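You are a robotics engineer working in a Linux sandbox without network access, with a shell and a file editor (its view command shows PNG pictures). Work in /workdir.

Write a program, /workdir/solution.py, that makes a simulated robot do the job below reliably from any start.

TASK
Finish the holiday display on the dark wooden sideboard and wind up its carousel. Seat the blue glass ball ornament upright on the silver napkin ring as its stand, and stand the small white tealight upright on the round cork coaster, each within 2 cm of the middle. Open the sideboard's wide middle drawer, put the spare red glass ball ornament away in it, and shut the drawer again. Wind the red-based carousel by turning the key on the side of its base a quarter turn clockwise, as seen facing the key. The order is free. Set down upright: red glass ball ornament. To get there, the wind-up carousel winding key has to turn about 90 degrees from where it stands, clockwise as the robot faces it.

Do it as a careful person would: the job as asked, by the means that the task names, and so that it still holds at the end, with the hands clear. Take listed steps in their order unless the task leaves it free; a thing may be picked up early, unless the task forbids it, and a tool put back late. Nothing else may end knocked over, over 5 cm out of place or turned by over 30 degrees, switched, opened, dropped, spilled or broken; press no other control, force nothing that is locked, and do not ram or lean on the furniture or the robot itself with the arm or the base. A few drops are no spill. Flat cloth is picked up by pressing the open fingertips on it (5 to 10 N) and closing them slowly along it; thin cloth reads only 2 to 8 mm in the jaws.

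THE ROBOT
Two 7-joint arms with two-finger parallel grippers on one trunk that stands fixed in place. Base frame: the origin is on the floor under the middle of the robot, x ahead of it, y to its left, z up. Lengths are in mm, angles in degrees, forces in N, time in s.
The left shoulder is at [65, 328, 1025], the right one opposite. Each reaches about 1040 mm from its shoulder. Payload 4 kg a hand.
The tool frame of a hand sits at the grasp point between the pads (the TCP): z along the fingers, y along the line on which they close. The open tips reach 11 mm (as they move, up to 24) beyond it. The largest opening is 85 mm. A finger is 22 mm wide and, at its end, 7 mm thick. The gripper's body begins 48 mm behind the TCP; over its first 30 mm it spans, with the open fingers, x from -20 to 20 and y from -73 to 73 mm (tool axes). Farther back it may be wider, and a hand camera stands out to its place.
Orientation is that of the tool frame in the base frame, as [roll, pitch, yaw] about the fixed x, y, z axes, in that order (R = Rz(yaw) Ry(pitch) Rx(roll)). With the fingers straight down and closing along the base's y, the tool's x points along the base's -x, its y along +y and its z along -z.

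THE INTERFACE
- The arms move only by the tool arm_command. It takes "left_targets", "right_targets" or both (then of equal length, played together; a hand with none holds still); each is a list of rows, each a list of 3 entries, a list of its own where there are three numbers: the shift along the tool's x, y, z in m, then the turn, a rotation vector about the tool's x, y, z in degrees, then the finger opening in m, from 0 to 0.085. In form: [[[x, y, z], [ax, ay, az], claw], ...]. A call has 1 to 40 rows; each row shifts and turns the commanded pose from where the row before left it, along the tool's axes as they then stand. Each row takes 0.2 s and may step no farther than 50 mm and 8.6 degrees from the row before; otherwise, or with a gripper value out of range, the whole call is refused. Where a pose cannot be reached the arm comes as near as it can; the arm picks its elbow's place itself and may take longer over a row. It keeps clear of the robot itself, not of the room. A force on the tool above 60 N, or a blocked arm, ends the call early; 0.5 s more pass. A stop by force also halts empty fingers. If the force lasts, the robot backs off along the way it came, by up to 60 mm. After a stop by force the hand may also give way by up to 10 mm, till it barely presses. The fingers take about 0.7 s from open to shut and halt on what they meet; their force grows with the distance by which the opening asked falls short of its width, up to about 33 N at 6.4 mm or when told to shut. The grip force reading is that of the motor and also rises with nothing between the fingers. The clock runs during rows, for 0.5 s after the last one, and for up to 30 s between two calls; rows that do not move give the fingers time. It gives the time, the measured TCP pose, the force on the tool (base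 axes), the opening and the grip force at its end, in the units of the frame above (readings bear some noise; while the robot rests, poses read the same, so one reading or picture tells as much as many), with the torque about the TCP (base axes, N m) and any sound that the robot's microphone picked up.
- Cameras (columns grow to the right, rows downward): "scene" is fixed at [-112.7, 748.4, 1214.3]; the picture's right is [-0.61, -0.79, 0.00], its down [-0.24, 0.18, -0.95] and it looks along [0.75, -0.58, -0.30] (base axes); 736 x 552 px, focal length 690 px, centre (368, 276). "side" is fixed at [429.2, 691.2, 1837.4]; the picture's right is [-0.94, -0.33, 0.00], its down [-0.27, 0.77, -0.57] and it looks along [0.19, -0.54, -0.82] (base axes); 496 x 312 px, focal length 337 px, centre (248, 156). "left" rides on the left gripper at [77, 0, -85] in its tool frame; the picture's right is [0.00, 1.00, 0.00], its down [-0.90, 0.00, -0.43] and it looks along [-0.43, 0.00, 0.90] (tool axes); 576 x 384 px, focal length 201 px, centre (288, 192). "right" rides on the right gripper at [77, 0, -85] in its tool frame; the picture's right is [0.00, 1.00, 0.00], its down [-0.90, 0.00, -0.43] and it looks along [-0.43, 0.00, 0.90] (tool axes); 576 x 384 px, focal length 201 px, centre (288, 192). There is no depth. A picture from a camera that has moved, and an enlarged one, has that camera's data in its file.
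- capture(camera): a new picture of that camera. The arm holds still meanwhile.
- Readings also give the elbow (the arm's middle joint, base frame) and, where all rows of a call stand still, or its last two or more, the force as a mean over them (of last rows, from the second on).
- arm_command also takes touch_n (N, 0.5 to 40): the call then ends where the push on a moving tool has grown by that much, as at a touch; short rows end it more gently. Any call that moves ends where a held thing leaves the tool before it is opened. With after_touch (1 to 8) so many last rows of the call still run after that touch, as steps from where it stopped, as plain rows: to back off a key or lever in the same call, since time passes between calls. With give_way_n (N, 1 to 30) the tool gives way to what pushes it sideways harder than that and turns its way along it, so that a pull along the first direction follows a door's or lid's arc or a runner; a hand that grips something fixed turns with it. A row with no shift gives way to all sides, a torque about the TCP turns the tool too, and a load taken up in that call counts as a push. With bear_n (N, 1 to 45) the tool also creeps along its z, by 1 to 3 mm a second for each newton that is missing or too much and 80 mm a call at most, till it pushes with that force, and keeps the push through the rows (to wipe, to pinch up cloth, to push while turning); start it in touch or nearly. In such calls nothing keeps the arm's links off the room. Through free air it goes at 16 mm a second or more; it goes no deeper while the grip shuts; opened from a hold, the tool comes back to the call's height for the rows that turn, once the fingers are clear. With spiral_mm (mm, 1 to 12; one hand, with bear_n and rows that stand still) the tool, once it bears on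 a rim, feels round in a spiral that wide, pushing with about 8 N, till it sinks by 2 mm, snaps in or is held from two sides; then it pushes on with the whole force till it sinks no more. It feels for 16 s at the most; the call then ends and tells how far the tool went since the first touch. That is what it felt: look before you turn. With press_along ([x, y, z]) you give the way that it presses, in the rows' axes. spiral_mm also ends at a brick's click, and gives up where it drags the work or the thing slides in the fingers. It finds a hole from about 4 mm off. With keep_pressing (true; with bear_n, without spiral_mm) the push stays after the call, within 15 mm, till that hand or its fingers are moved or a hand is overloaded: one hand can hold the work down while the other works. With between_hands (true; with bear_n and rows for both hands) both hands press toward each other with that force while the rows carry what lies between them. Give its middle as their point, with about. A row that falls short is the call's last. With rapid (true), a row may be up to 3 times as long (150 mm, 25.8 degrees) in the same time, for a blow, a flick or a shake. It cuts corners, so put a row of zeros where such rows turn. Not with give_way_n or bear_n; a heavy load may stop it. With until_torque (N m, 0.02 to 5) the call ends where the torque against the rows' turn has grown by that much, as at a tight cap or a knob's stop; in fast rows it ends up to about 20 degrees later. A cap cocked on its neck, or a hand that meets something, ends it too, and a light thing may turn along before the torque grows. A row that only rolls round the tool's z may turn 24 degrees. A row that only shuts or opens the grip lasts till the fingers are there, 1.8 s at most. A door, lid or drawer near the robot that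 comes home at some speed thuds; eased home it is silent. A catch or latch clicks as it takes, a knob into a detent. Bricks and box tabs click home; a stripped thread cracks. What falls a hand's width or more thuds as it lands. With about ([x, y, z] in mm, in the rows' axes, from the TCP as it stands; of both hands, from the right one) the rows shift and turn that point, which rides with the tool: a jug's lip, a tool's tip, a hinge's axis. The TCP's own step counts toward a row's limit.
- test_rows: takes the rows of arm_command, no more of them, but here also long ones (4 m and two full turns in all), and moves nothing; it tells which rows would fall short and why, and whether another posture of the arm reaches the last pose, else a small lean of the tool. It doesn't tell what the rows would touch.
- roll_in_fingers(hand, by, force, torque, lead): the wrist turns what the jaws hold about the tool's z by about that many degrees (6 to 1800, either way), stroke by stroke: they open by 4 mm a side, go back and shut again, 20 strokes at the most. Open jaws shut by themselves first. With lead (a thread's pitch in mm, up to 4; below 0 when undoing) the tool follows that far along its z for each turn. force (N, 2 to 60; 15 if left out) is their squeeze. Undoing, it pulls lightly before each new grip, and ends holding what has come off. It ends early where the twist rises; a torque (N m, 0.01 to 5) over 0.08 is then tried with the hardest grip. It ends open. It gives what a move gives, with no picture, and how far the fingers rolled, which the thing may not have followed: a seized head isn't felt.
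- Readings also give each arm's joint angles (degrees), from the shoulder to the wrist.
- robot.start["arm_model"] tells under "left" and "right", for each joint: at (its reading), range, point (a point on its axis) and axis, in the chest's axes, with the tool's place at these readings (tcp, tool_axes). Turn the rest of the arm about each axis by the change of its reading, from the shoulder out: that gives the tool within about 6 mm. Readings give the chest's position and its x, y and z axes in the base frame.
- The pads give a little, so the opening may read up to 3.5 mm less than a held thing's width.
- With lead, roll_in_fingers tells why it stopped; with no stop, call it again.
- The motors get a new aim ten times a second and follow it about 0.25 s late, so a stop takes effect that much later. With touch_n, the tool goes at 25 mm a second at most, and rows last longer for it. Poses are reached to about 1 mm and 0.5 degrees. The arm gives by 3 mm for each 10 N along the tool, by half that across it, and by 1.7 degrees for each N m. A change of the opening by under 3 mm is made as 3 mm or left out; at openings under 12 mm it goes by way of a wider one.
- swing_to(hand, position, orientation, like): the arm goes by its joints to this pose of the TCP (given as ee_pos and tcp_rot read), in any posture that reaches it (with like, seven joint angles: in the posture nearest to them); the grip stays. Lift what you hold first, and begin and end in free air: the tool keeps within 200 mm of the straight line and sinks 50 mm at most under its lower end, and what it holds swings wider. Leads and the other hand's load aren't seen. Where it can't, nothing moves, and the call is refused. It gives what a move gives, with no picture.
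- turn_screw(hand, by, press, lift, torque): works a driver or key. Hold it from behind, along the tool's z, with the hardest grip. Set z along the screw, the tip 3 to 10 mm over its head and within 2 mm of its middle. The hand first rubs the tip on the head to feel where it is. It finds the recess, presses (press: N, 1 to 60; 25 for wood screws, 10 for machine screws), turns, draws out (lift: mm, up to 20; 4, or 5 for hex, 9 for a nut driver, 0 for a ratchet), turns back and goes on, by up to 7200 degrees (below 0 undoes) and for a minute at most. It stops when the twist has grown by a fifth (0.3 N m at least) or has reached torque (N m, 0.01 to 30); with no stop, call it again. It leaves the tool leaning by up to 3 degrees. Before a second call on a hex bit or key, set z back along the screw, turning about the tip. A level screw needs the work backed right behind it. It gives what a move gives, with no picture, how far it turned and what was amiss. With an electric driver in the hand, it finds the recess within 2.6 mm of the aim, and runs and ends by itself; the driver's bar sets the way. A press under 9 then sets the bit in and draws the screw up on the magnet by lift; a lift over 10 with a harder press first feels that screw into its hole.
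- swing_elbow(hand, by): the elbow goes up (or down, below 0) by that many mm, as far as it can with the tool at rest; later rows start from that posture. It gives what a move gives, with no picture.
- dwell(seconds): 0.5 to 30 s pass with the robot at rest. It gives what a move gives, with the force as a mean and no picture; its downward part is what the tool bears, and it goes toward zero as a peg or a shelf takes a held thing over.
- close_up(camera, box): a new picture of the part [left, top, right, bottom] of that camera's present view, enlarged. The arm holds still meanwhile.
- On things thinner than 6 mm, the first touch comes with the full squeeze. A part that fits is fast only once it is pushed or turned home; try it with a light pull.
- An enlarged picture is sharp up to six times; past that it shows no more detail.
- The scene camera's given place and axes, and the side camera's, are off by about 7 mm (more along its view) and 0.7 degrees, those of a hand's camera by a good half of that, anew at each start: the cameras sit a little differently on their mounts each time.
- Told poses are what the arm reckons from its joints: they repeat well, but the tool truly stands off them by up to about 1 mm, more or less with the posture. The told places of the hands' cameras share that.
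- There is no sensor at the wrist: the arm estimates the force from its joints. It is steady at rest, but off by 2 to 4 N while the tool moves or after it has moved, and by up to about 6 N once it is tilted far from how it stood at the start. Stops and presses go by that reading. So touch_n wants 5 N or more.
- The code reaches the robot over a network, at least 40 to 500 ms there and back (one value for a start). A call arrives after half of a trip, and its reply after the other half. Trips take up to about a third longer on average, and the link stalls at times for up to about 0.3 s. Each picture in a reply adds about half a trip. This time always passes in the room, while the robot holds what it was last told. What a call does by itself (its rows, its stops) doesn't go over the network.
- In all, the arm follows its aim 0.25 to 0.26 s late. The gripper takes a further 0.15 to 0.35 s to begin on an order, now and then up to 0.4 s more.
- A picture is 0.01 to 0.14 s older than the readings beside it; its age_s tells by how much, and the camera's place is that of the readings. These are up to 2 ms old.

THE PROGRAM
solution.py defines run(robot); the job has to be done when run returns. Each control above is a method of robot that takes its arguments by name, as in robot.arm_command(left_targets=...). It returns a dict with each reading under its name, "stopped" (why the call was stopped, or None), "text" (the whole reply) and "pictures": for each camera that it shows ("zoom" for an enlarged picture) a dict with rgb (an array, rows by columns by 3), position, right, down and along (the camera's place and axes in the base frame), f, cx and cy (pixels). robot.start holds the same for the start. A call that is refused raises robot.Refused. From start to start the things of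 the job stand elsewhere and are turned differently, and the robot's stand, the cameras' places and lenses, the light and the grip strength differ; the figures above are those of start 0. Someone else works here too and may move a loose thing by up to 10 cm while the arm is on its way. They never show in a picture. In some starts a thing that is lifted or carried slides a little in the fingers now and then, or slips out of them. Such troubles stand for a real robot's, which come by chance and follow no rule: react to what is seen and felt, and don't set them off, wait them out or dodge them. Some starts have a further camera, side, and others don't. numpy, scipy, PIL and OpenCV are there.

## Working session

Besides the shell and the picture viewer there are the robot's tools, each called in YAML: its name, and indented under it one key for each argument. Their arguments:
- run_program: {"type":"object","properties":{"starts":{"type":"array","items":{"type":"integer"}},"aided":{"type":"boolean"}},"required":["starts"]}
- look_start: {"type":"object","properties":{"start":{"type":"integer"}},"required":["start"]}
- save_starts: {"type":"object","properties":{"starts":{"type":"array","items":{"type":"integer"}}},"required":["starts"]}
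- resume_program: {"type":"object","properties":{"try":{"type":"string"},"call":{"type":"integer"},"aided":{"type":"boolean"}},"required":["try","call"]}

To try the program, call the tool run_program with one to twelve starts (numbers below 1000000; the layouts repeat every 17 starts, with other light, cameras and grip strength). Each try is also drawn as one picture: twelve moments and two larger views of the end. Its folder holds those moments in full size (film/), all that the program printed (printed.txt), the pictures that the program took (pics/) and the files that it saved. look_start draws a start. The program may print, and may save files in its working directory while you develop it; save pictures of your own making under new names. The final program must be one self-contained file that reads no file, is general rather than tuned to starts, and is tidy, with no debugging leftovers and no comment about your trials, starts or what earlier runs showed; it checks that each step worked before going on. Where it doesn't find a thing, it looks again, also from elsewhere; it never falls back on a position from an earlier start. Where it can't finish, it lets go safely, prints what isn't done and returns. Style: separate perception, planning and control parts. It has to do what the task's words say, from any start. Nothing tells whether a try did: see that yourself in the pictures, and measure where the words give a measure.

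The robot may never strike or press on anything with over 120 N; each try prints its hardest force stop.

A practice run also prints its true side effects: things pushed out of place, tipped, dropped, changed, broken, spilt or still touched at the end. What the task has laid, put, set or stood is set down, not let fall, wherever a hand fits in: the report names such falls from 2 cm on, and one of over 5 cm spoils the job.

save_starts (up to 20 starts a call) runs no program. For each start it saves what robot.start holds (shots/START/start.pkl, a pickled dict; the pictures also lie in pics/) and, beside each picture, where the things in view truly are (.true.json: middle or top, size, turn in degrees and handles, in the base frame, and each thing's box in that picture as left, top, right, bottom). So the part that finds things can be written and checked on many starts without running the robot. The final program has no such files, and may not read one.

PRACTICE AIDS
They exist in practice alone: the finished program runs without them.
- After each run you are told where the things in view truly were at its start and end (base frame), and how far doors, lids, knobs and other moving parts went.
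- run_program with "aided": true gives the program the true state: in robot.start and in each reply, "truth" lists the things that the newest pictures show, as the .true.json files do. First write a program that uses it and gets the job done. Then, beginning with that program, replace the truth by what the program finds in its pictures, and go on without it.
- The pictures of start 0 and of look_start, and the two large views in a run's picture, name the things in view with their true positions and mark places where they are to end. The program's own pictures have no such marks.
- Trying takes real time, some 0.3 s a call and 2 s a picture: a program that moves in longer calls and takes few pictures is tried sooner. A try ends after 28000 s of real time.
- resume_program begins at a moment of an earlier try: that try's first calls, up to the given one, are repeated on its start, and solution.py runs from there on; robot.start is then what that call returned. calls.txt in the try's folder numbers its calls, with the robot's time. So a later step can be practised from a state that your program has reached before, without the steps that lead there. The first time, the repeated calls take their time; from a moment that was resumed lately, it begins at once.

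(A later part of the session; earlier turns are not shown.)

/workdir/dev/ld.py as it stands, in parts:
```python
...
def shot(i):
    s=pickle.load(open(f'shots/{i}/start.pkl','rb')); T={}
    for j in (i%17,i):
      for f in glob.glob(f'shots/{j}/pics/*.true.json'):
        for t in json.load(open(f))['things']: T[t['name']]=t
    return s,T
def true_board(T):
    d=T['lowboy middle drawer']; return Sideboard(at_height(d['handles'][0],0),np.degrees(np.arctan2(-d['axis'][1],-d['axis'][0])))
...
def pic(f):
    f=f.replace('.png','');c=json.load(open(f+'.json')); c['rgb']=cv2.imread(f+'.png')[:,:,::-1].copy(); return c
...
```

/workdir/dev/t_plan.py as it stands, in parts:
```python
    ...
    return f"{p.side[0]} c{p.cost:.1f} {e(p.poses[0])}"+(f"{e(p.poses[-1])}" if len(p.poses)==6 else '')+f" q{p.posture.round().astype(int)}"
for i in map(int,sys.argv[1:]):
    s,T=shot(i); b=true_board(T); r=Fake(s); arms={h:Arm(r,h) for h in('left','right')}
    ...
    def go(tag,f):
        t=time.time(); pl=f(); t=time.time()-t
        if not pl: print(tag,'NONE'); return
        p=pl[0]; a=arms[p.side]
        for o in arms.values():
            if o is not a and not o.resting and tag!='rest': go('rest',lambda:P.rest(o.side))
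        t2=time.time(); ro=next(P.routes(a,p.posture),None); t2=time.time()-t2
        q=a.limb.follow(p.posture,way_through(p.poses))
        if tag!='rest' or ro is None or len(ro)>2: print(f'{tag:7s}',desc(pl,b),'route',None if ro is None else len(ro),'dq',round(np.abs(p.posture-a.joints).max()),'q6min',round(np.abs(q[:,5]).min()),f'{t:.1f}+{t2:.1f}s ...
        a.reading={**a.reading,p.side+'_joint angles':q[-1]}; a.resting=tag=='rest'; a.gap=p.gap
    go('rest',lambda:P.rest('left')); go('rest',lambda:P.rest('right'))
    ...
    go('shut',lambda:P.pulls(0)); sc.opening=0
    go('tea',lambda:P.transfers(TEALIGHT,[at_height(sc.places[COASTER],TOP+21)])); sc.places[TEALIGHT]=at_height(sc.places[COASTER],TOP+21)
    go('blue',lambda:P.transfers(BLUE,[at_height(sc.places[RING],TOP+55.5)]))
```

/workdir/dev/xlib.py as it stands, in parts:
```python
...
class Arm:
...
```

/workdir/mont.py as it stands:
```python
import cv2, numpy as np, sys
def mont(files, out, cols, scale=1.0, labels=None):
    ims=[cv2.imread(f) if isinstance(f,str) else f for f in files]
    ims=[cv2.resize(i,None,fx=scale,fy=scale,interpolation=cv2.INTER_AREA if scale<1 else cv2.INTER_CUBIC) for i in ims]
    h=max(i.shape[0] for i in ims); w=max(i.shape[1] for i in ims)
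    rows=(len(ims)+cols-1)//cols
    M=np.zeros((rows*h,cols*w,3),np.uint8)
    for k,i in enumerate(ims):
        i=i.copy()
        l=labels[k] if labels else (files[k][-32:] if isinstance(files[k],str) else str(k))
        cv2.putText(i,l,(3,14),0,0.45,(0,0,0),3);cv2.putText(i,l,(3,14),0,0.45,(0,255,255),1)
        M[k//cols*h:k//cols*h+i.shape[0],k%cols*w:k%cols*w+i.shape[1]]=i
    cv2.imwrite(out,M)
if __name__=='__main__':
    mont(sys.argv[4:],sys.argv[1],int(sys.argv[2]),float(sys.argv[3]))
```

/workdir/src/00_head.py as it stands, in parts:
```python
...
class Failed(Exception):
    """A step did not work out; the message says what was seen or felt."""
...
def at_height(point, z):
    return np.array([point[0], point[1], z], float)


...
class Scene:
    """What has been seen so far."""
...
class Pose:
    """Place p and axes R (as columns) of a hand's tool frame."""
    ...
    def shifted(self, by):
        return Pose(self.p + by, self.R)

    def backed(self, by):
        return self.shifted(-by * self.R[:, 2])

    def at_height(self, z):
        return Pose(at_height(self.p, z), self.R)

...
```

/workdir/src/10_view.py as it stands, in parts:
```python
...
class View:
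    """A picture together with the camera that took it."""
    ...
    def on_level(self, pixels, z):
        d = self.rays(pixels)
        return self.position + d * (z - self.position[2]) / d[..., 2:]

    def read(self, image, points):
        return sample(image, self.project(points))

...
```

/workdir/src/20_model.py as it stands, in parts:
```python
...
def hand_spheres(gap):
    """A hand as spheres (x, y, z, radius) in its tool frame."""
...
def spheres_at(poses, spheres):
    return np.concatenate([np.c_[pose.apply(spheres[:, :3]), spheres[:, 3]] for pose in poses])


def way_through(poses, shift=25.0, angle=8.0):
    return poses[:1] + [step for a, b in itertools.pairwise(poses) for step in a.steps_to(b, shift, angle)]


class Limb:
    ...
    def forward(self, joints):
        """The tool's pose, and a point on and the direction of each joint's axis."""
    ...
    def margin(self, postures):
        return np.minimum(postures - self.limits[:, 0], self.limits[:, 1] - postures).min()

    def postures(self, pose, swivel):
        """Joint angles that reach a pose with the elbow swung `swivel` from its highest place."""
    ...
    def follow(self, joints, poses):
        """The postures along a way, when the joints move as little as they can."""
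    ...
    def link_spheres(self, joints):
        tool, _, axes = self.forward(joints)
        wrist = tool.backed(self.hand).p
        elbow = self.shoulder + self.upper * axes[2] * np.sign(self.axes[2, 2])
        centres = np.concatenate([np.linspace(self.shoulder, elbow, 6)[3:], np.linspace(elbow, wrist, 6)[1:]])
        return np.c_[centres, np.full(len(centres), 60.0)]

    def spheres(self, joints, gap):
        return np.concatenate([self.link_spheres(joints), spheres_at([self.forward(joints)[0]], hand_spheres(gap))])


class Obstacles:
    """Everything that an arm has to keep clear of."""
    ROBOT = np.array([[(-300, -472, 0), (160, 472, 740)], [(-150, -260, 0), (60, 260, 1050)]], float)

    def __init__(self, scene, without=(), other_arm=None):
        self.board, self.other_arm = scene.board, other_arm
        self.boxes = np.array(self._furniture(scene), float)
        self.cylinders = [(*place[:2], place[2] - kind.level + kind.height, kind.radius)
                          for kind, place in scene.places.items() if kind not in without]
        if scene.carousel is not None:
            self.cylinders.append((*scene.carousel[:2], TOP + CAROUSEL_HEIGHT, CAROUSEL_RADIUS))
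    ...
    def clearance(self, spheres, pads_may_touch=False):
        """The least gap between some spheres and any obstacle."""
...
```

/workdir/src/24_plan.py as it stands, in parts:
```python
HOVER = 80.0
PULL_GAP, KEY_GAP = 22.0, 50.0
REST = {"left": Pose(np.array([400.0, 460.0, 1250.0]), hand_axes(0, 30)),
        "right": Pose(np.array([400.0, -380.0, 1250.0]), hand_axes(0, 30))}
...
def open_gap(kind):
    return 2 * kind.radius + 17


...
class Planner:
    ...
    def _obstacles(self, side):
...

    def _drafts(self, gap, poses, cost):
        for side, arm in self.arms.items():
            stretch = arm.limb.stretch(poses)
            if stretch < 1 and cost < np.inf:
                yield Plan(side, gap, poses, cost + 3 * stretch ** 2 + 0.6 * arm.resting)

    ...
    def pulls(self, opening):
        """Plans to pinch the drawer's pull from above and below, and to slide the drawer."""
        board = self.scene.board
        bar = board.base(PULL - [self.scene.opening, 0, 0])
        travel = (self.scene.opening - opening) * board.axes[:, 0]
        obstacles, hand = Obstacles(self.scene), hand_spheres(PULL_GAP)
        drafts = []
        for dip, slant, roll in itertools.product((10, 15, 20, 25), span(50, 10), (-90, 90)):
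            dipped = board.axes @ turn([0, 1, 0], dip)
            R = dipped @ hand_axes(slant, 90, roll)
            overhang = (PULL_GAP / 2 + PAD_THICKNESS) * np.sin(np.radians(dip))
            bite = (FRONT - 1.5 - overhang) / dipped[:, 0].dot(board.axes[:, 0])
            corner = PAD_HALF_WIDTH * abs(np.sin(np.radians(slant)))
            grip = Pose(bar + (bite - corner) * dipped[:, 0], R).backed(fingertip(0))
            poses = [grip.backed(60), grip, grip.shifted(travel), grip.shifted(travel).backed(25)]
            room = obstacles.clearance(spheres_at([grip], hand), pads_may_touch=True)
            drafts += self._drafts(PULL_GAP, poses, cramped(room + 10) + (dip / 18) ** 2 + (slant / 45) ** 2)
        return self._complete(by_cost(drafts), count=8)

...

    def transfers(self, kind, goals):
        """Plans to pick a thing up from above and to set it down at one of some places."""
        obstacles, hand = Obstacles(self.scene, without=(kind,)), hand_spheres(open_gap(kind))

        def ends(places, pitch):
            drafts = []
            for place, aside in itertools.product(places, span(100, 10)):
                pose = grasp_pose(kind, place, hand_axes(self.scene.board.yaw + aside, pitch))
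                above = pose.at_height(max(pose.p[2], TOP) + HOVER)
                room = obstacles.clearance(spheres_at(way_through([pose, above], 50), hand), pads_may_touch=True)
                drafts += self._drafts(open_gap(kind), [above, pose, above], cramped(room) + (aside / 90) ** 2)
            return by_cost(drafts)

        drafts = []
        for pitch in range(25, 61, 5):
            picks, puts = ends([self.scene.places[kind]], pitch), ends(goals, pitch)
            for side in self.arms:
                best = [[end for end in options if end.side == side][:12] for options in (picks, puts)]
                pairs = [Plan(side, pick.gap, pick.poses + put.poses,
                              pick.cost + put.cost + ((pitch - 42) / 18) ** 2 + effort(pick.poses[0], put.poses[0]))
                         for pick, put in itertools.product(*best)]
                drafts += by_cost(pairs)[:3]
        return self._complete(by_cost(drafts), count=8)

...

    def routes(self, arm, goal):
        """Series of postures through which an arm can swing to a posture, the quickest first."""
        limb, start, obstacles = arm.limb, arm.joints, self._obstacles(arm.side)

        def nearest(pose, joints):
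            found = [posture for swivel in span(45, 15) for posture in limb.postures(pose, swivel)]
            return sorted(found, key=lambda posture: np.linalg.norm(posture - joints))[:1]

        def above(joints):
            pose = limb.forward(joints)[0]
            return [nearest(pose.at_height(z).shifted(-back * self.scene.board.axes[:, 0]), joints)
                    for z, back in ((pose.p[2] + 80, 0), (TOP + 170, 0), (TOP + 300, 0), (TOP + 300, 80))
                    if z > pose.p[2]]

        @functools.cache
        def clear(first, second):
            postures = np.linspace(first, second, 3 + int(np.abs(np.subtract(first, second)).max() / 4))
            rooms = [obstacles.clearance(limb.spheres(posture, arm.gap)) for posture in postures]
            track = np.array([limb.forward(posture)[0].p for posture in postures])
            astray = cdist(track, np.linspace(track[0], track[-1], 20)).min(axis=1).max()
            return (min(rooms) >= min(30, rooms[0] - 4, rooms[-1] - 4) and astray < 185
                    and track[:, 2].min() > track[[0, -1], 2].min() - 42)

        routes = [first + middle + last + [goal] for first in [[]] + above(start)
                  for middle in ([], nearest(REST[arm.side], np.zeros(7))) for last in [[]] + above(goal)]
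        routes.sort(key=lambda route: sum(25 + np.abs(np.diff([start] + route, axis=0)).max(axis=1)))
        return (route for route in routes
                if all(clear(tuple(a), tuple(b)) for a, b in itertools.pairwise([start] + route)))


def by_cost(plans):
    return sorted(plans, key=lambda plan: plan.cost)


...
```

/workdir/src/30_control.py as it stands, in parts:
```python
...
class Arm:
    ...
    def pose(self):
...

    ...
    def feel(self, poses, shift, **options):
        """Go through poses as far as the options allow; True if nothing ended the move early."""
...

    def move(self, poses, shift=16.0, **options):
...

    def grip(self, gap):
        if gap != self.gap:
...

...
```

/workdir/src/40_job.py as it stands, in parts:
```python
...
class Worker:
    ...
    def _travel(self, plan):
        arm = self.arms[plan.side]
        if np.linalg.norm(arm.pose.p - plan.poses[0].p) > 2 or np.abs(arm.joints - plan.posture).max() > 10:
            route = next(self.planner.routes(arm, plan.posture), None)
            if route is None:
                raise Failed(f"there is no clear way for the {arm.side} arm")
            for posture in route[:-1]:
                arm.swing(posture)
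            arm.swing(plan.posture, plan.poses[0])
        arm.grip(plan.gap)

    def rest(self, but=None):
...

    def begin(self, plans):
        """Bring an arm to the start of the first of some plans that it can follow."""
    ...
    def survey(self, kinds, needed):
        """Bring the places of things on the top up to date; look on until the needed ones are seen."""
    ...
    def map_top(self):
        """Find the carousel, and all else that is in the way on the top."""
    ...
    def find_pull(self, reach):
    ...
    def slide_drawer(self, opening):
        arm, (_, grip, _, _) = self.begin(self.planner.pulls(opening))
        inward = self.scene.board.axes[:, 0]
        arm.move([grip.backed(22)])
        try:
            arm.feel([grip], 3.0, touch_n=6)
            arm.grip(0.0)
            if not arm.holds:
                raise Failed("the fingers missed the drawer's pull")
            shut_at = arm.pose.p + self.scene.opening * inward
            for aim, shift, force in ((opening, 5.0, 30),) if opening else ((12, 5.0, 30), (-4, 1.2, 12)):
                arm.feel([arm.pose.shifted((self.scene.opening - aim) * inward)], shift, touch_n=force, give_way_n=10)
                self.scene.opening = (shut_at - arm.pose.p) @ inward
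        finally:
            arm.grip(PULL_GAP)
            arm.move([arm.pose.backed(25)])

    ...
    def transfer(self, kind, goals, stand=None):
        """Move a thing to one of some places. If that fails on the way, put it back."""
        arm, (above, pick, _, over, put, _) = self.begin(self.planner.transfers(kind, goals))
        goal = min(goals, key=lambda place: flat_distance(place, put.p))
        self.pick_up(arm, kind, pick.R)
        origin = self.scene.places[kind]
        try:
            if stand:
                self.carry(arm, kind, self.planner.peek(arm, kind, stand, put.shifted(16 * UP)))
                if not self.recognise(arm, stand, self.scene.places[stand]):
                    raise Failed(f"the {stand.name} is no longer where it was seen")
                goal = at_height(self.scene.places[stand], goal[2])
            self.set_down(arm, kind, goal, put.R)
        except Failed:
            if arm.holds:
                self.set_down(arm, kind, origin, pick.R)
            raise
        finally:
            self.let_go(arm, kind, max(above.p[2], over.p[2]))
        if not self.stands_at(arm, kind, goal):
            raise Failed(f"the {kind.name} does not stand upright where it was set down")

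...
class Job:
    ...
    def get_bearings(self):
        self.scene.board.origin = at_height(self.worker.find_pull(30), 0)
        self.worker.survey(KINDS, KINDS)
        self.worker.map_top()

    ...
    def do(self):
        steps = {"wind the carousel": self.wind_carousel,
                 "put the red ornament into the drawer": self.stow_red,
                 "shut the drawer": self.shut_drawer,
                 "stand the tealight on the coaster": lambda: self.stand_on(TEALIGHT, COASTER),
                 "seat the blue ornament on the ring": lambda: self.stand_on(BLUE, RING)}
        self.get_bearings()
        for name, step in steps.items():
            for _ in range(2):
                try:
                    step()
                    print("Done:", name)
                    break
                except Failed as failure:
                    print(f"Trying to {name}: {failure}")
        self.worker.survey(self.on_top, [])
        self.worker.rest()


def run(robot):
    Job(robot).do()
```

View /workdir/tmp/a.png

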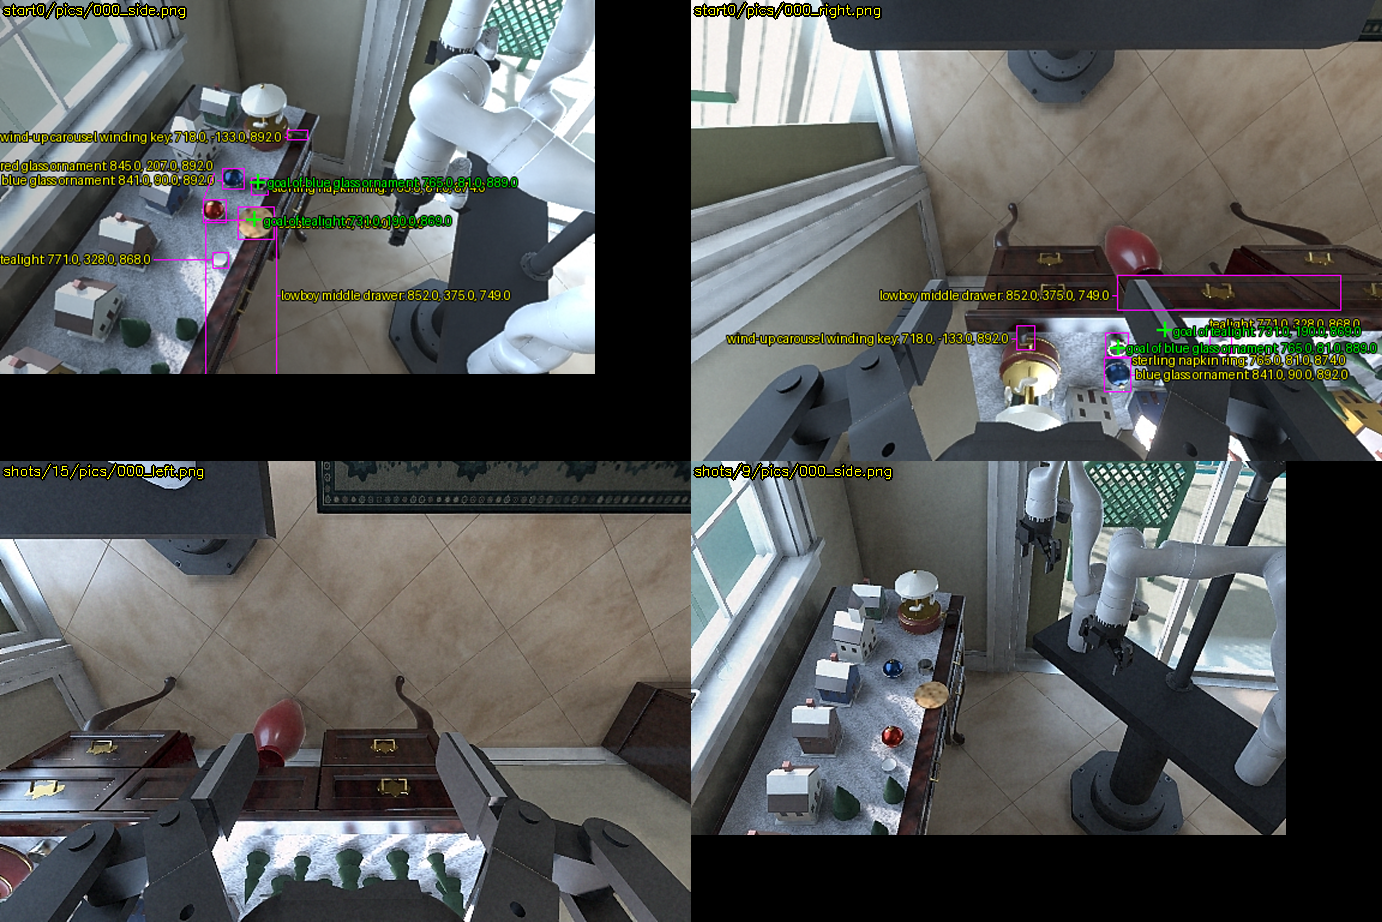

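```bash
cd /workdir && python3 - <<'E'
import sys; sys.path.insert(0,'dev')
from ld import *
v=View(pic('shots/9/pics/000_side'))
for uv in[(1180,686),(1257,778),(1035,628),(1075,600)]: print(v.on_level((np.array(uv)-[691,461])/1.2,740))
v=View(pic('shots/0/pics/000_side')); print(v.on_level(np.array([535,268])/1.2,740))
s=open('src/20_model.py').read()
s=s.replace('''    ROBOT = np.array([[(-300, -472, 0), (160, 472, 740)], [(-150, -260, 0), (60, 260, 1050)]], float)''',
'''    # The robot's own platform, mast and two arm bases
    ROBOT = np.array([[(-300, -472, 0), (160, 472, 740)], [(-110, -30, 0), (-25, 30, 1900)],
                      [(15, 285, 0), (105, 375, 1025)], [(15, -375, 0), (105, -285, 1025)]], float)''')
open('src/20_model.py','w').write(s)
s=open('src/24_plan.py').read()
s=s.replace("poses = [grip.backed(60), grip,","poses = [grip.backed(PULL_STANDOFF), grip,").replace("grip.shifted(travel).backed(25)]","grip.shifted(travel).backed(PULL_STANDOFF)]").replace("HOVER = 80.0","HOVER, PULL_STANDOFF = 80.0, 35.0")
a=s.index("        @functools.cache"); b=s.index("def by_cost")
s=s[:a]+'''        def clear(postures):
            rooms = [obstacles.clearance(limb.spheres(posture, arm.gap)) for posture in postures]
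            track = np.array([limb.forward(posture)[0].p for posture in postures])
            astray = cdist(track, np.linspace(track[0], track[-1], 20)).min(axis=1).max()
            from_ends = cdist(track, track[[0, -1]])
            wanted = np.minimum((from_ends / 3 + [rooms[0] - 3, rooms[-1] - 3]).min(axis=1), 35)
            return (rooms >= wanted).all() and astray < 185 and track[:, 2].min() > track[[0, -1], 2].min() - 42

        @functools.cache
        def leg(first, second, splits=1):
            """One swing or, where that bulges too far, two by way of the straight line's middle."""
            if clear(np.linspace(first, second, 4 + int(np.abs(np.subtract(first, second)).max() / 4))):
                return [np.array(second)]
            middle = np.mean([first, second], axis=0)
            a, b, halfway = (limb.forward(posture)[0] for posture in (first, second, middle))
            for between in nearest(Pose((a.p + b.p) / 2, halfway.R), middle) if splits else ():
                halves = leg(first, tuple(between), splits - 1), leg(tuple(between), second, splits - 1)
                if all(halves):
                    return halves[0] + halves[1]
            return []

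        options = [[start] + first + middle + last + [goal] for first in [[]] + above(start)
                   for middle in ([], nearest(REST[arm.side], np.zeros(7))) for last in [[]] + above(goal)]
        for stops in sorted(options, key=lambda stops: sum(25 + np.abs(np.diff(stops, axis=0)).max(axis=1))):
            pairs = list(itertools.pairwise(map(tuple, stops)))
            if all(leg(*pair) for pair in pairs):
                return [posture for pair in pairs for posture in leg(*pair)]
        raise Failed(f"there is no clear way for the {arm.side} arm")


'''+s[b:]
s=s.replace('''    def routes(self, arm, goal):
        """Series of postures through which an arm can swing to a posture, the quickest first."""''','''    def route(self, arm, goal):
        """Postures through which an arm can swing to a posture, that one included."""''')
s=s.replace('''    def transfers(self, kind, goals):''','''    def transfers(self, kind, goals, stand=None):''').replace('''        obstacles, hand = Obstacles(self.scene, without=(kind,)), hand_spheres(open_gap(kind))

        def ends(places, pitch):''','''        hand = hand_spheres(open_gap(kind))
        at_pick, at_put = (Obstacles(self.scene, without) for without in ([kind], [kind, stand]))

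        def ends(places, pitch, obstacles):''').replace("ends([self.scene.places[kind]], pitch), ends(goals, pitch)","ends([self.scene.places[kind]], pitch, at_pick), ends(goals, pitch, at_put)")
open('src/24_plan.py','w').write(s)
s=open('src/40_job.py').read()
s=s.replace('''            route = next(self.planner.routes(arm, plan.posture), None)
            if route is None:
                raise Failed(f"there is no clear way for the {arm.side} arm")
            for posture in route[:-1]:''','''            for posture in self.planner.route(arm, plan.posture)[:-1]:''')
s=s.replace("self.planner.transfers(kind, goals))","self.planner.transfers(kind, goals, stand))")
s=s.replace('''        self.scene.board.origin = at_height(self.worker.find_pull(30), 0)
        self.worker.survey(KINDS, KINDS)
        self.worker.map_top()''','''        self.worker.rest()
        self.worker.survey(KINDS, KINDS)
        self.worker.map_top()
        self.scene.board.origin = at_height(self.worker.find_pull(30), 0)''')
s=s.replace("        arm.move([grip.backed(22)])\n","").replace("arm.move([arm.pose.backed(25)])","arm.move([arm.pose.backed(PULL_STANDOFF)])")
open('src/40_job.py','w').write(s)
s=open('dev/t_plan.py').read()
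s=s.replace("t2=time.time(); ro=next(P.routes(a,p.posture),None); t2=time.time()-t2","t2=time.time()\n        try: ro=P.route(a,p.posture)\n        except Failed: ro=None\n        t2=time.time()-t2").replace("TOP+21)]))","TOP+21)],COASTER))").replace("TOP+55.5)]))","TOP+55.5)],RING))")
s=s.replace("if tag!='rest' or ro is None or len(ro)>2:","if (tag in('key','open','shut','red','tea','blue') and (p.cost>LIM)) or ro is None or len(ro)>4:").replace("for i in map(int,sys.argv[1:]):","LIM=float(sys.argv[1])\nfor i in map(int,sys.argv[2:]):")
open('dev/t_plan.py','w').write(s)
E
export OMP_NUM_THREADS=1; python3 dev/t_plan.py 0 0 8 4 > tmp/p1.txt & python3 dev/t_plan.py 4 1 2 3 5 6 7 9 10 11 12 13 14 15 16; wait; cat tmp/p1.txt
```

```text
[-28.7  14.7 740. ]
[ 86.5 352.1 740. ]
[ 144.1 -482.9  740. ]
[ -79.6 -498.4  740. ]
[-61.1   5.8 740. ]
== 1 [685. 275.   0.]
open    l c1.0 [30 81 95] q[ 37  77   0 106 113  82 -87] route None dq 54 q6min 80 0.3+0.4s
rest    l c0.8 [ 0 30  0] q[-35 -11   0  86 -17  80  34] route None dq 153 q6min 80 0.0+0.2s
vpull   r c2.1 [15 48  0] q[  88   57    0   94 -101  -46   41] route None dq 136 q6min 46 0.1+0.4s
rest    r c0.6 [ 0 30  0] q[-15 -15   0  89  -8  77  15] route None dq 123 q6min 77 0.0+0.3s
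tea     l c1.1 [10 40  0][10 40  0] q[ -11   47  -30   70 -126  -37  131] route None dq 62 q6min 27 0.7+0.4s
== 2 [735. 275.   0.]
open    r c0.9 [ 20  81 -87] q[ 55  83   0  64 -43 -55 109] route None dq 71 q6min 49 0.3+0.8s
rest    r c0.6 [ 0 30  0] q[-15 -15   0  89  -8  77  15] route None dq 121 q6min 77 0.0+0.3s
tea     l c1.1 [ 0 40  0][ 0 40  0] q[  7  49   0  59   8  32 -12] route None dq 107 q6min 22 0.7+0.5s
blue    l c5.2 [-20  60   0][-20  60   0] q[ 12  73 -47  31  71  28 -31] route 3 dq 60 q6min 20 0.6+0.2s
== 3 [685. 375.   0.]
open    l c1.4 [-30  81 -95] q[-36  77   0 107  66 -83 -92] route None dq 119 q6min 80 0.4+0.5s
rest    l c0.6 [ 0 30  0] q[ -35  -11    0   86  163  -80 -146] route None dq 97 q6min 80 0.0+0.2s
shut    l c1.1 [-30  81 -95] q[-72  84   0 130  95 -76 -60] route None dq 56 q6min 63 1.4+1.0s
tea     l c1.1 [-10  40   0][-10  40   0] q[   0   41   34   83  112  -43 -105] route None dq 52 q6min 23 0.7+0.4s
== 5 [685. 275.   0.]
open    l c1.0 [30 81 95] q[ 37  77   0 106 113  82 -87] route None dq 54 q6min 80 0.3+0.4s
rest    l c0.8 [ 0 30  0] q[-35 -11   0  86 -17  80  34] route None dq 153 q6min 80 0.0+0.3s
vpull   r c2.1 [15 48  0] q[  88   57    0   94 -101  -46   41] route None dq 136 q6min 46 0.1+0.5s
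rest    r c0.6 [ 0 30  0] q[-15 -15   0  89  -8  77  15] route None dq 123 q6min 77 0.0+0.3s
tea     l c1.5 [ 0 40  0][ 0 40  0] q[ 12  37  36  90 -65  31  61] route None dq 96 q6min 21 0.8+0.5s
== 6 [635. 325.   0.]
open    r c0.8 [ 20  81 -87] q[ 66  82   0  66 126  60 -68] route None dq 64 q6min 56 0.3+0.5s
shut    r c2.1 [21 76 95] q[ 89  75   0  82 104  69 108] route None dq 112 q6min 47 0.9+0.8s
tea     r c1.7 [30 50  0][10 50  0] q[ 31  56 -27  57  63  31 -52] route None dq 161 q6min 21 0.7+0.5s
== 7 [735. 275.   0.]
open    r c0.9 [ 20  81 -87] q[ 55  83   0  64 -43 -55 109] route None dq 71 q6min 49 0.3+0.9s
rest    r c0.6 [ 0 30  0] q[-15 -15   0  89  -8  77  15] route None dq 121 q6min 77 0.0+0.3s
shut    l c1.4 [30 81 95] q[ 62  82   0 126 -88 -81  67] route None dq 124 q6min 64 1.0+1.7s
tea     l c0.7 [ 0 45  0][ 0 45  0] q[   6   54  -27   57 -122  -38  129] route None dq 51 q6min 26 0.7+0.4s
blue    r c3.3 [20 45  0][ 0 45  0] q[ 11  59 -26  46  34  35 -17] route None dq 74 q6min 23 0.6+0.4s
== 9 [ 750. -219.    0.]
key     r c4.8 [ 0 33  0] q[ 71 -17  80 130  61  39 -77] route 1 dq 93 q6min 29 0.1+0.1s
open    r c0.9 [  0  80 -90] q[ 39  81   0  70  90  78 -60] route None dq 109 q6min 76 0.4+0.8s
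== 10 [685. 375.   0.]
open    l c2.7 [-30  81 -95] q[-36  77   0 107  66 -83 -92] route None dq 119 q6min 80 0.4+0.5s
rest    l c0.6 [ 0 30  0] q[ -35  -11    0   86  163  -80 -146] route None dq 97 q6min 80 0.0+0.3s
shut    l c1.1 [-30  81 -95] q[-72  84   0 130  95 -76 -60] route None dq 56 q6min 63 1.5+1.0s
tea     l c1.0 [-10  35   0][-10  35   0] q[  10   44   31   72  131  -42 -133] route None dq 61 q6min 24 0.7+0.5s
== 11 [735. 275.   0.]
open    r c0.9 [ 20  81 -87] q[ 55  83   0  64 -43 -55 109] route None dq 71 q6min 49 0.3+0.9s
rest    r c0.6 [ 0 30  0] q[-15 -15   0  89  -8  77  15] route None dq 121 q6min 77 0.0+0.3s
shut    l c1.4 [30 81 95] q[ 62  81   0 126 -88 -81  67] route None dq 133 q6min 64 1.1+1.6s
tea     l c3.1 [-10  55   0][-10  55   0] q[  5  68 -49  42 -99 -36 134] route None dq 63 q6min 28 0.6+0.4s
== 12 [685. 275.   0.]
open    l c1.0 [30 81 95] q[ 37  77   0 106 113  82 -87] route None dq 54 q6min 80 0.4+0.4s
rest    l c0.8 [ 0 30  0] q[-35 -11   0  86 -17  80  34] route None dq 153 q6min 80 0.0+0.3s
vpull   r c2.1 [15 48  0] q[  88   57    0   94 -101  -46   41] route None dq 136 q6min 46 0.1+0.5s
rest    r c0.6 [ 0 30  0] q[-15 -15   0  89  -8  77  15] route None dq 123 q6min 77 0.0+0.3s
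tea     l c0.6 [10 45  0][10 45  0] q[  25   49    0   63 -137  -37  118] route None dq 63 q6min 22 0.6+0.4s
== 13 [635. 325.   0.]
open    r c0.8 [ 20  81 -87] q[ 66  82   0  66 126  60 -68] route None dq 64 q6min 56 0.4+0.5s
shut    r c2.1 [ 21  76 -85] q[ 89  75   0  82 104  69 -72] route None dq 112 q6min 47 0.9+0.7s
tea     r c1.0 [20 50  0][10 50  0] q[ 39  55 -27  59  74  43 -73] route None dq 45 q6min 36 0.7+0.4s
== 14 [635. 325.   0.]
open    r c0.8 [ 20  81 -87] q[ 66  82   0  66 126  60 -68] route None dq 64 q6min 56 0.4+0.5s
shut    r c2.1 [21 76 95] q[ 89  75   0  82 104  69 108] route None dq 112 q6min 47 0.9+0.8s
tea     r c1.2 [30 40  0][10 40  0] q[ 45  50   0  57  16  35 -25] route None dq 134 q6min 25 0.7+0.5s
== 15 [685. 275.   0.]
open    l c1.0 [30 81 95] q[ 37  77   0 106 113  82 -87] route None dq 54 q6min 80 0.3+0.4s
rest    l c0.8 [ 0 30  0] q[-35 -11   0  86 -17  80  34] route None dq 153 q6min 80 0.0+0.3s
vpull   r c2.1 [15 48  0] q[  88   57    0   94 -101  -46   41] route None dq 136 q6min 46 0.1+0.5s
rest    r c0.6 [ 0 30  0] q[-15 -15   0  89  -8  77  15] route None dq 123 q6min 77 0.0+0.3s
tea     l c0.9 [10 40  0][10 40  0] q[  16   43    0   71 -149  -33  133] route None dq 74 q6min 22 0.7+0.5s
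== 16 [685. 275.   0.]
open    l c1.0 [30 81 95] q[ 37  77   0 106 113  82 -87] route None dq 54 q6min 80 0.3+0.4s
rest    l c0.8 [ 0 30  0] q[-35 -11   0  86 -17  80  34] route None dq 153 q6min 80 0.0+0.3s
vpull   r c2.1 [15 48  0] q[  88   57    0   94 -101  -46   41] route None dq 136 q6min 46 0.1+0.5s
rest    r c0.6 [ 0 30  0] q[-15 -15   0  89  -8  77  15] route None dq 123 q6min 77 0.0+0.3s
tea     l c0.9 [10 40  0][ 0 40  0] q[ -12   39  -35   88 -113  -36  112] route None dq 63 q6min 28 0.7+0.5s
== 0 [685. 375.   0.]
key     l c0.0 [ 0 48  0] q[ 51  43   0  75  58  43 -89] route 1 dq 5 q6min 36 0.1+0.2s
open    l c1.4 [-30  81 -95] q[-36  77   0 107  66 -83 -92] route None dq 119 q6min 80 0.4+0.5s
rest    l c0.6 [ 0 30  0] q[ -35  -11    0   86  163  -80 -146] route None dq 97 q6min 80 0.0+0.2s
red     l c2.0 [-30  40   0][-70  40   0] q[   2   48    0   60  151  -39 -135] route 1 dq 53 q6min 22 1.1+0.1s
shut    l c1.0 [-30  81 -95] q[-72  84   0 130  95 -76 -60] route None dq 52 q6min 63 1.4+1.0s
tea     l c1.1 [10 45  0][ 0 45  0] q[-17  39 -36  93  81  31 -79] route None dq 96 q6min 27 0.6+0.5s
blue    l c0.6 [ 0 40  0][ 0 40  0] q[ 22  51   0  55  23  39 -36] route 2 dq 59 q6min 24 0.6+0.2s
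== 8 [635. 325.   0.]
key     r c0.0 [ 0 51  0] q[  31   21    0  122  112   25 -135] route 1 dq 6 q6min 25 0.1+0.2s
open    r c0.8 [ 20  81 -87] q[ 66  82   0  66 126  60 -68] route None dq 64 q6min 56 0.3+0.5s
red     l c2.3 [-30  40   0][-70  40   0] q[  12   42   33   81  112  -48 -100] route 3 dq 94 q6min 42 1.1+0.3s
shut    r c2.1 [21 76 95] q[ 89  75   0  82 104  69 108] route None dq 112 q6min 47 0.8+0.7s
rest    r c0.6 [ 0 30  0] q[-15 -15   0  89  -8  77  15] route None dq 127 q6min 77 0.0+0.2s
tea     l c8.0 [ 0 60  0][ 0 60  0] q[ 14  51  29  79  58 -18 -74] route 2 dq 105 q6min 18 0.7+0.1s
blue    l c0.6 [ 0 40  0][ 0 40  0] q[ 33  36   0  84  42  32 -64] route 3 dq 57 q6min 21 0.6+0.2s
== 4 [635. 275.   0.]
key     r c0.3 [ 0 51  0] q[  23   19    0  126  127   22 -144] route 1 dq 60 q6min 22 0.1+0.2s
open    r c0.8 [ 10  80 -88] q[ 67  82   0  65 113  64 -62] route None dq 82 q6min 61 0.3+0.5s
red     l c4.6 [-20  45   0][-80  45   0] q[ 30  56  27  52 -37  33  20] route 2 dq 67 q6min 18 1.1+0.1s
shut    l c1.5 [30 81 95] q[  84   84    0  130 -105  -69   62] route 2 dq 110 q6min 59 0.4+0.7s
tea     l c0.7 [10 40  0][10 40  0] q[  20   40    0   77 -143  -33  124] route None dq 64 q6min 22 0.7+0.4s
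blue    l c0.9 [-20  45   0][-10  45   0] q[  20   51  -28   63 -123  -34  131] route 3 dq 32 q6min 24 0.6+0.2s
```

```bash
cd /workdir && python3 - <<'E'
s=open('src/20_model.py').read()
s=s.replace("[(-110, -30, 0), (-25, 30, 1900)]","[(-90, -30, 0), (-15, 30, 1900)]")
open('src/20_model.py','w').write(s)
s=open('src/24_plan.py').read()
a=s.index("            poses = [grip.backed(PULL"); b=s.index("            room = obstacles.clearance(spheres_at([grip]")
s=s[:a]+'''            poses = way_in(grip, self.scene.opening) + way_in(grip.shifted(travel), opening)[::-1]
'''+s[b:]
s=s.replace('''hand_spheres(PULL_GAP)
        drafts = []''','''hand_spheres(PULL_GAP)

        def way_in(grip, drawn_out):
            ready = grip.backed(PULL_STANDOFF)
            return [ready.shifted(board.axes @ [min(drawn_out - 100, 0), 0, 140]), ready, grip]

        drafts = []''')
s=s.replace("from_ends / 3","from_ends / 5").replace("0.6 * arm.resting","1.0 * arm.resting")
open('src/24_plan.py','w').write(s)
s=open('src/40_job.py').read()
s=s.replace("arm, (_, grip, _, _) = self.begin(self.planner.pulls(opening))","arm, (_, ready, grip, _, _, away) = self.begin(self.planner.pulls(opening))")
s=s.replace('''        try:
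            arm.feel([grip], 3.0''','''        arm.move([ready], 22.0)
        try:
            arm.feel([grip], 3.0''').replace("arm.move([arm.pose.backed(PULL_STANDOFF)])","arm.move([arm.pose.backed(PULL_STANDOFF)])\n            arm.move([arm.pose.at_height(away.p[2])] * (self.scene.opening > 100) + [away], 22.0)")
open('src/40_job.py','w').write(s)
E
export OMP_NUM_THREADS=1; python3 dev/t_plan.py 0 0 8 4 > tmp/p1.txt & python3 dev/t_plan.py 4 1 2 3 5 6 7 9 10 11 12 13 14 15 16; wait; cat tmp/p1.txt
```

```text
== 1 [685. 275.   0.]
open    r c0.9 [ 20  81 -87][ 20  81 -87] q[ 68  61   0  91 125  63 -70] route None dq 79 q6min 54 0.7+0.5s
red     l c4.4 [-20  40   0][-70  40   0] q[ 15  53  27  55 -48  43  42] route 1 dq 64 q6min 28 1.2+0.1s
shut    r c2.1 [ 10  80 -88][ 10  80 -88] q[ 86  62   0  85  96  74 -59] route None dq 104 q6min 53 1.6+0.6s
== 2 [735. 275.   0.]
red     l c5.9 [-20  50   0][-80  50   0] q[ 12  61   0  41 -13  29  17] route 1 dq 72 q6min 20 1.2+0.1s
blue    l c5.2 [-20  60   0][-20  60   0] q[ 12  73 -47  31  71  28 -31] route 3 dq 60 q6min 20 0.6+0.2s
== 3 [685. 375.   0.]
rest    r c0.7 [ 0 30  0] q[-15 -15   0  89  -8  77  15] route None dq 138 q6min 77 0.0+0.2s
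shut NONE
== 5 [685. 275.   0.]
open    r c0.9 [ 20  81 -87][ 20  81 -87] q[ 68  61   0  91 125  63 -70] route None dq 79 q6min 54 0.7+0.5s
red     l c4.5 [-30  40   0][-70  40   0] q[  2  53  27  54 -59  55  67] route 1 dq 64 q6min 38 1.2+0.1s
shut    r c2.1 [ 10  80 -88][ 10  80 -88] q[ 86  62   0  85  96  74 -59] route None dq 104 q6min 53 1.5+0.6s
== 6 [635. 325.   0.]
red     l c4.4 [-30  40   0][-70  40   0] q[  5  52  28  58 -60  53  67] route 1 dq 62 q6min 41 1.3+0.1s
== 7 [735. 275.   0.]
red     l c4.1 [-30  40   0][-70  40   0] q[ -9  49   0  58 -35  45  58] route 1 dq 60 q6min 22 1.1+0.1s
== 9 [ 750. -219.    0.]
key     r c5.2 [ 0 33  0] q[ 71 -17  80 130  61  39 -77] route 1 dq 93 q6min 29 0.1+0.1s
== 10 [685. 375.   0.]
rest    r c0.7 [ 0 30  0] q[-15 -15   0  89  -8  77  15] route None dq 138 q6min 77 0.0+0.2s
shut NONE
== 11 [735. 275.   0.]
red     l c4.6 [-30  50   0][-80  50   0] q[ -3  54   0  56 -47  35  64] route 1 dq 65 q6min 27 1.1+0.1s
tea     l c5.3 [-10  55   0][-10  55   0] q[  5  68 -49  42  81  36 -46] route 1 dq 99 q6min 28 0.7+0.1s
== 12 [685. 275.   0.]
open    r c0.9 [ 20  81 -87][ 20  81 -87] q[ 68  61   0  91 125  63 -70] route None dq 79 q6min 54 0.7+0.5s
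red     l c4.3 [-30  40   0][-70  40   0] q[ 11  52  28  58 -58  49  61] route 1 dq 62 q6min 37 1.1+0.1s
shut    r c2.1 [ 10  80 -88][ 10  80 -88] q[ 86  62   0  85  96  74 -59] route None dq 104 q6min 53 1.6+0.5s
== 13 [635. 325.   0.]
red     l c4.3 [-40  40   0][-70  40   0] q[ -1  51  28  60 -64  63  83] route 1 dq 61 q6min 45 1.2+0.1s
== 14 [635. 325.   0.]
red     l c4.2 [-40  40   0][-70  40   0] q[  1  48  30  66 -65  61  85] route 1 dq 59 q6min 47 1.1+0.1s
== 15 [685. 275.   0.]
open    r c0.9 [ 20  81 -87][ 20  81 -87] q[ 68  61   0  91 125  63 -70] route None dq 79 q6min 54 0.7+0.5s
red     l c4.7 [-20  45   0][-70  45   0] q[ 18  55  27  54 -51  36  41] route 1 dq 66 q6min 27 1.1+0.1s
shut    r c2.1 [ 10  80 -88][ 10  80 -88] q[ 86  62   0  85  96  74 -59] route None dq 104 q6min 53 1.5+0.6s
== 16 [685. 275.   0.]
open    r c0.9 [ 20  81 -87][ 20  81 -87] q[ 68  61   0  91 125  63 -70] route None dq 79 q6min 54 0.7+0.5s
red     l c4.7 [-30  50   0][-80  50   0] q[  3  53   0  57 -44  30  58] route 1 dq 64 q6min 21 1.1+0.1s
shut    r c2.1 [ 10  80 -88][ 10  80 -88] q[ 86  62   0  85  96  74 -59] route None dq 104 q6min 53 1.5+0.5s
== 0 [685. 375.   0.]
key     r c0.1 [ 0 51  0] q[ 33  28   0 110 -82 -25  59] route 1 dq 8 q6min 23 0.1+0.2s
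open    r c1.7 [ 40  82 -84][ 40  82 -84] q[ 62  63   0  87 -26 -55  96] route 3 dq 62 q6min 44 0.7+0.2s
rest    r c0.7 [ 0 30  0] q[-15 -15   0  89  -8  77  15] route None dq 138 q6min 77 0.0+0.2s
red     l c2.1 [-30  40   0][-70  40   0] q[  2  48   0  60 -29  39  45] route 1 dq 72 q6min 22 1.1+0.1s
shut NONE
tea     l c1.0 [10 45  0][ 0 45  0] q[-17  39 -36  93 -99 -31 101] route 1 dq 76 q6min 27 0.7+0.2s
blue    l c0.6 [ 0 40  0][ 0 40  0] q[  22   51    0   55 -157  -39  144] route 2 dq 59 q6min 24 0.6+0.2s
== 8 [635. 325.   0.]
key     r c0.0 [ 0 51  0] q[  31   21    0  122  112   25 -135] route 1 dq 6 q6min 25 0.1+0.2s
open    r c0.9 [ 20  81 -87][ 20  81 -87] q[ 75  63   0  84 116  63 -63] route 3 dq 69 q6min 54 1.1+0.4s
red     l c4.2 [-40  40   0][-70  40   0] q[  7  44  32  75 -67  57  87] route 1 dq 71 q6min 49 1.1+0.1s
shut    r c2.1 [20 81 93][20 81 93] q[ 90  62   0  88 103  72 116] route 3 dq 111 q6min 51 2.7+0.5s
tea     l c8.8 [ 0 60  0][-10  60   0] q[  14   51   29   79 -122   18  106] route 2 dq 105 q6min 18 0.7+0.1s
blue    l c0.7 [ 0 40  0][ 0 40  0] q[  33   36    0   84 -138  -32  116] route 2 dq 62 q6min 21 0.6+0.2s
== 4 [635. 275.   0.]
key     r c0.3 [ 0 51  0] q[  23   19    0  126  127   22 -144] route 1 dq 60 q6min 22 0.1+0.2s
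open    r c0.8 [ 10  80 -88][ 10  80 -88] q[ 77  63   0  82 104  69 -58] route None dq 86 q6min 59 0.7+0.5s
red     l c5.4 [-20  45   0][-80  45   0] q[ 30  56  27  52 -37  33  20] route 2 dq 67 q6min 18 1.2+0.1s
shut    r c2.0 [ 10  80 -88][ 10  80 -88] q[ 91  62   0  85  92  77 -59] route None dq 107 q6min 56 1.2+0.6s
tea     r c1.2 [20 50  0][10 50  0] q[ 31  58 -26  52  66  37 -59] route 2 dq 49 q6min 25 0.7+0.2s
blue    r c0.7 [-20  45   0][-10  45   0] q[ 33  49   0  62  48  49 -79] route 2 dq 28 q6min 28 0.7+0.2s
```

```bash
cd /workdir && cat > dev/t_dbg.py <<'E'
from ld import *
class Fake:
    def __init__(s,start): s.start=start
s,T=shot(1); b=true_board(T); r=Fake(s); arms={h:Arm(r,h) for h in('left','right')}
sc=Scene(b); sc.clutter=np.zeros((0,3)); P=Planner(sc,arms)
a=arms['right']; ob=P._obstacles('right')
for q in np.linspace([-15,-15,0,89,-8,77,15],[86,62,0,85,96,74,-59],9): print(a.limb.forward(q)[0].p,round(ob.clearance(a.limb.spheres(q,85))))
for i in(0,):
  s,T=shot(i); sc.board=true_board(T); sc.opening=240; P._complete=lambda d,count=0:d; ob={h:P._obstacles(h) for h in arms}
  D=P.pulls(0); print(i,len(D))
  for d in [d for d in D if d.side=='right'][:4]+[d for d in D if d.side=='left'][:4]:
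    a=arms[d.side]; q=a.limb.postures(d.poses[0],0)
    if q:
        Q=a.limb.follow(q[0],way_through(d.poses,60,14))
        L=a.limb.link_spheres(Q[3]); print(d.side,round(d.cost,1),d.poses[0].R[:,2]*10,Q[0],Q[-1],a.limb.margin(Q),'wrist',L[-1],'elbow',L[2],[round(ob[d.side].clearance(a.limb.link_spheres(l))) for l in Q])
E
python3 dev/t_dbg.py
```

```text
[ 401.7 -377.  1250. ] 199
[ 438.  -370.8 1192.1] 206
[ 477.  -347.8 1143.4] 207
[ 517.6 -303.4 1104. ] 200
[ 553.7 -232.  1071.3] 190
[ 573.8 -130.9 1040.6] 178
[ 562.7   -4.3 1006.1] 159
[506.3 134.2 962. ] 101
[397.1 262.6 903.9] 29
0 56
right 1.3 [ 8.5  5.  -1.5] [ 81.7  62.    0.   88.4 121.1  64.1 -69.7] [ 70.8  64.8   6.2  79.7 131.1  51.3 -72.9] 36.56912480468547 wrist [135.8 190.7 808.5  60. ] elbow [ 117.1   79.6 1102.1   60. ] [54, 54, 54, 24, 19, 46, 96, 54, -6, 24, 60, 107, 127]
right 1.3 [ 8.5  5.  -1.5] [ 81.7  62.    0.   88.4 121.1  64.1 110.2] [ 70.8  64.8   6.2  79.7 131.1  51.3 107.1] 36.57251441655298 wrist [135.8 190.7 808.5  60. ] elbow [ 117.1   79.6 1102.1   60. ] [54, 54, 54, 24, 19, 46, 96, 54, -6, 24, 60, 107, 127]
right 1.4 [ 7.5  6.4 -1.3] [ 76.7  60.1   0.   98.1 139.8  65.2 -82.5] [ 65.3  63.1   5.9  87.3 153.3  53.1 -88.3] 13.657082350843467 wrist [170.5 138.1 802.4  60. ] elbow [ 153.5   71.4 1109.1   60. ] [98, 101, 65, 18, 24, 68, 83, 23, -37, -10, 25, 73, 127]
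right 1.4 [ 7.5  6.4 -1.3] [ 76.6  60.1   0.   98.1 139.9  65.2  97.5] [ 65.3  63.1   5.9  87.3 153.3  53.1  91.7] 13.640178510760279 wrist [170.5 138.1 802.4  60. ] elbow [ 153.6   71.4 1109.1   60. ] [98, 101, 65, 18, 24, 68, 83, 23, -37, -10, 25, 73, 127]
left 1.5 [ 7.5 -6.4 -1.3] [-68.8  57.2   0.1 132.2 -72.2  79.4  92.6] [-57.8  58.  -12.8 118.4 -87.1  71.7  78.7] 12.829672140847777 wrist [170.5 611.9 802.4  60. ] elbow [ 211.1  716.1 1096.2   60. ] [162, 157, 133, 109, 91, 118, 83, 23, -37, -10, 25, 73, 127]
left 1.5 [ 7.5 -6.4 -1.3] [-68.8  57.2   0.1 132.2 -72.2  79.4 -87.4] [ -57.8   58.   -12.8  118.4  -87.1   71.7 -101.3] 12.820101860939985 wrist [170.5 611.9 802.4  60. ] elbow [ 211.1  716.1 1096.3   60. ] [162, 157, 133, 109, 91, 118, 83, 23, -37, -10, 25, 73, 127]
left 1.9 [ 7.4 -6.4 -2. ] [-68.1  52.8   0.1 132.9 -72.1  76.8  85.8] [-56.9  54.2 -12.3 118.7 -86.3  68.9  71.8] 12.095443491927313 wrist [174.5 611.9 826.5  60. ] elbow [ 213.   709.5 1122.8   60. ] [165, 160, 149, 120, 102, 129, 80, 20, -40, -14, 30, 84, 140]
left 1.9 [ 7.4 -6.4 -2. ] [-68.1  52.8   0.1 132.9 -72.1  76.8 -94.3] [ -56.9   54.2  -12.3  118.7  -86.3   68.9 -108.2] 12.088736214826042 wrist [174.5 611.9 826.5  60. ] elbow [ 213.   709.5 1122.9   60. ] [165, 160, 149, 120, 102, 129, 80, 20, -40, -14, 30, 84, 140]
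```

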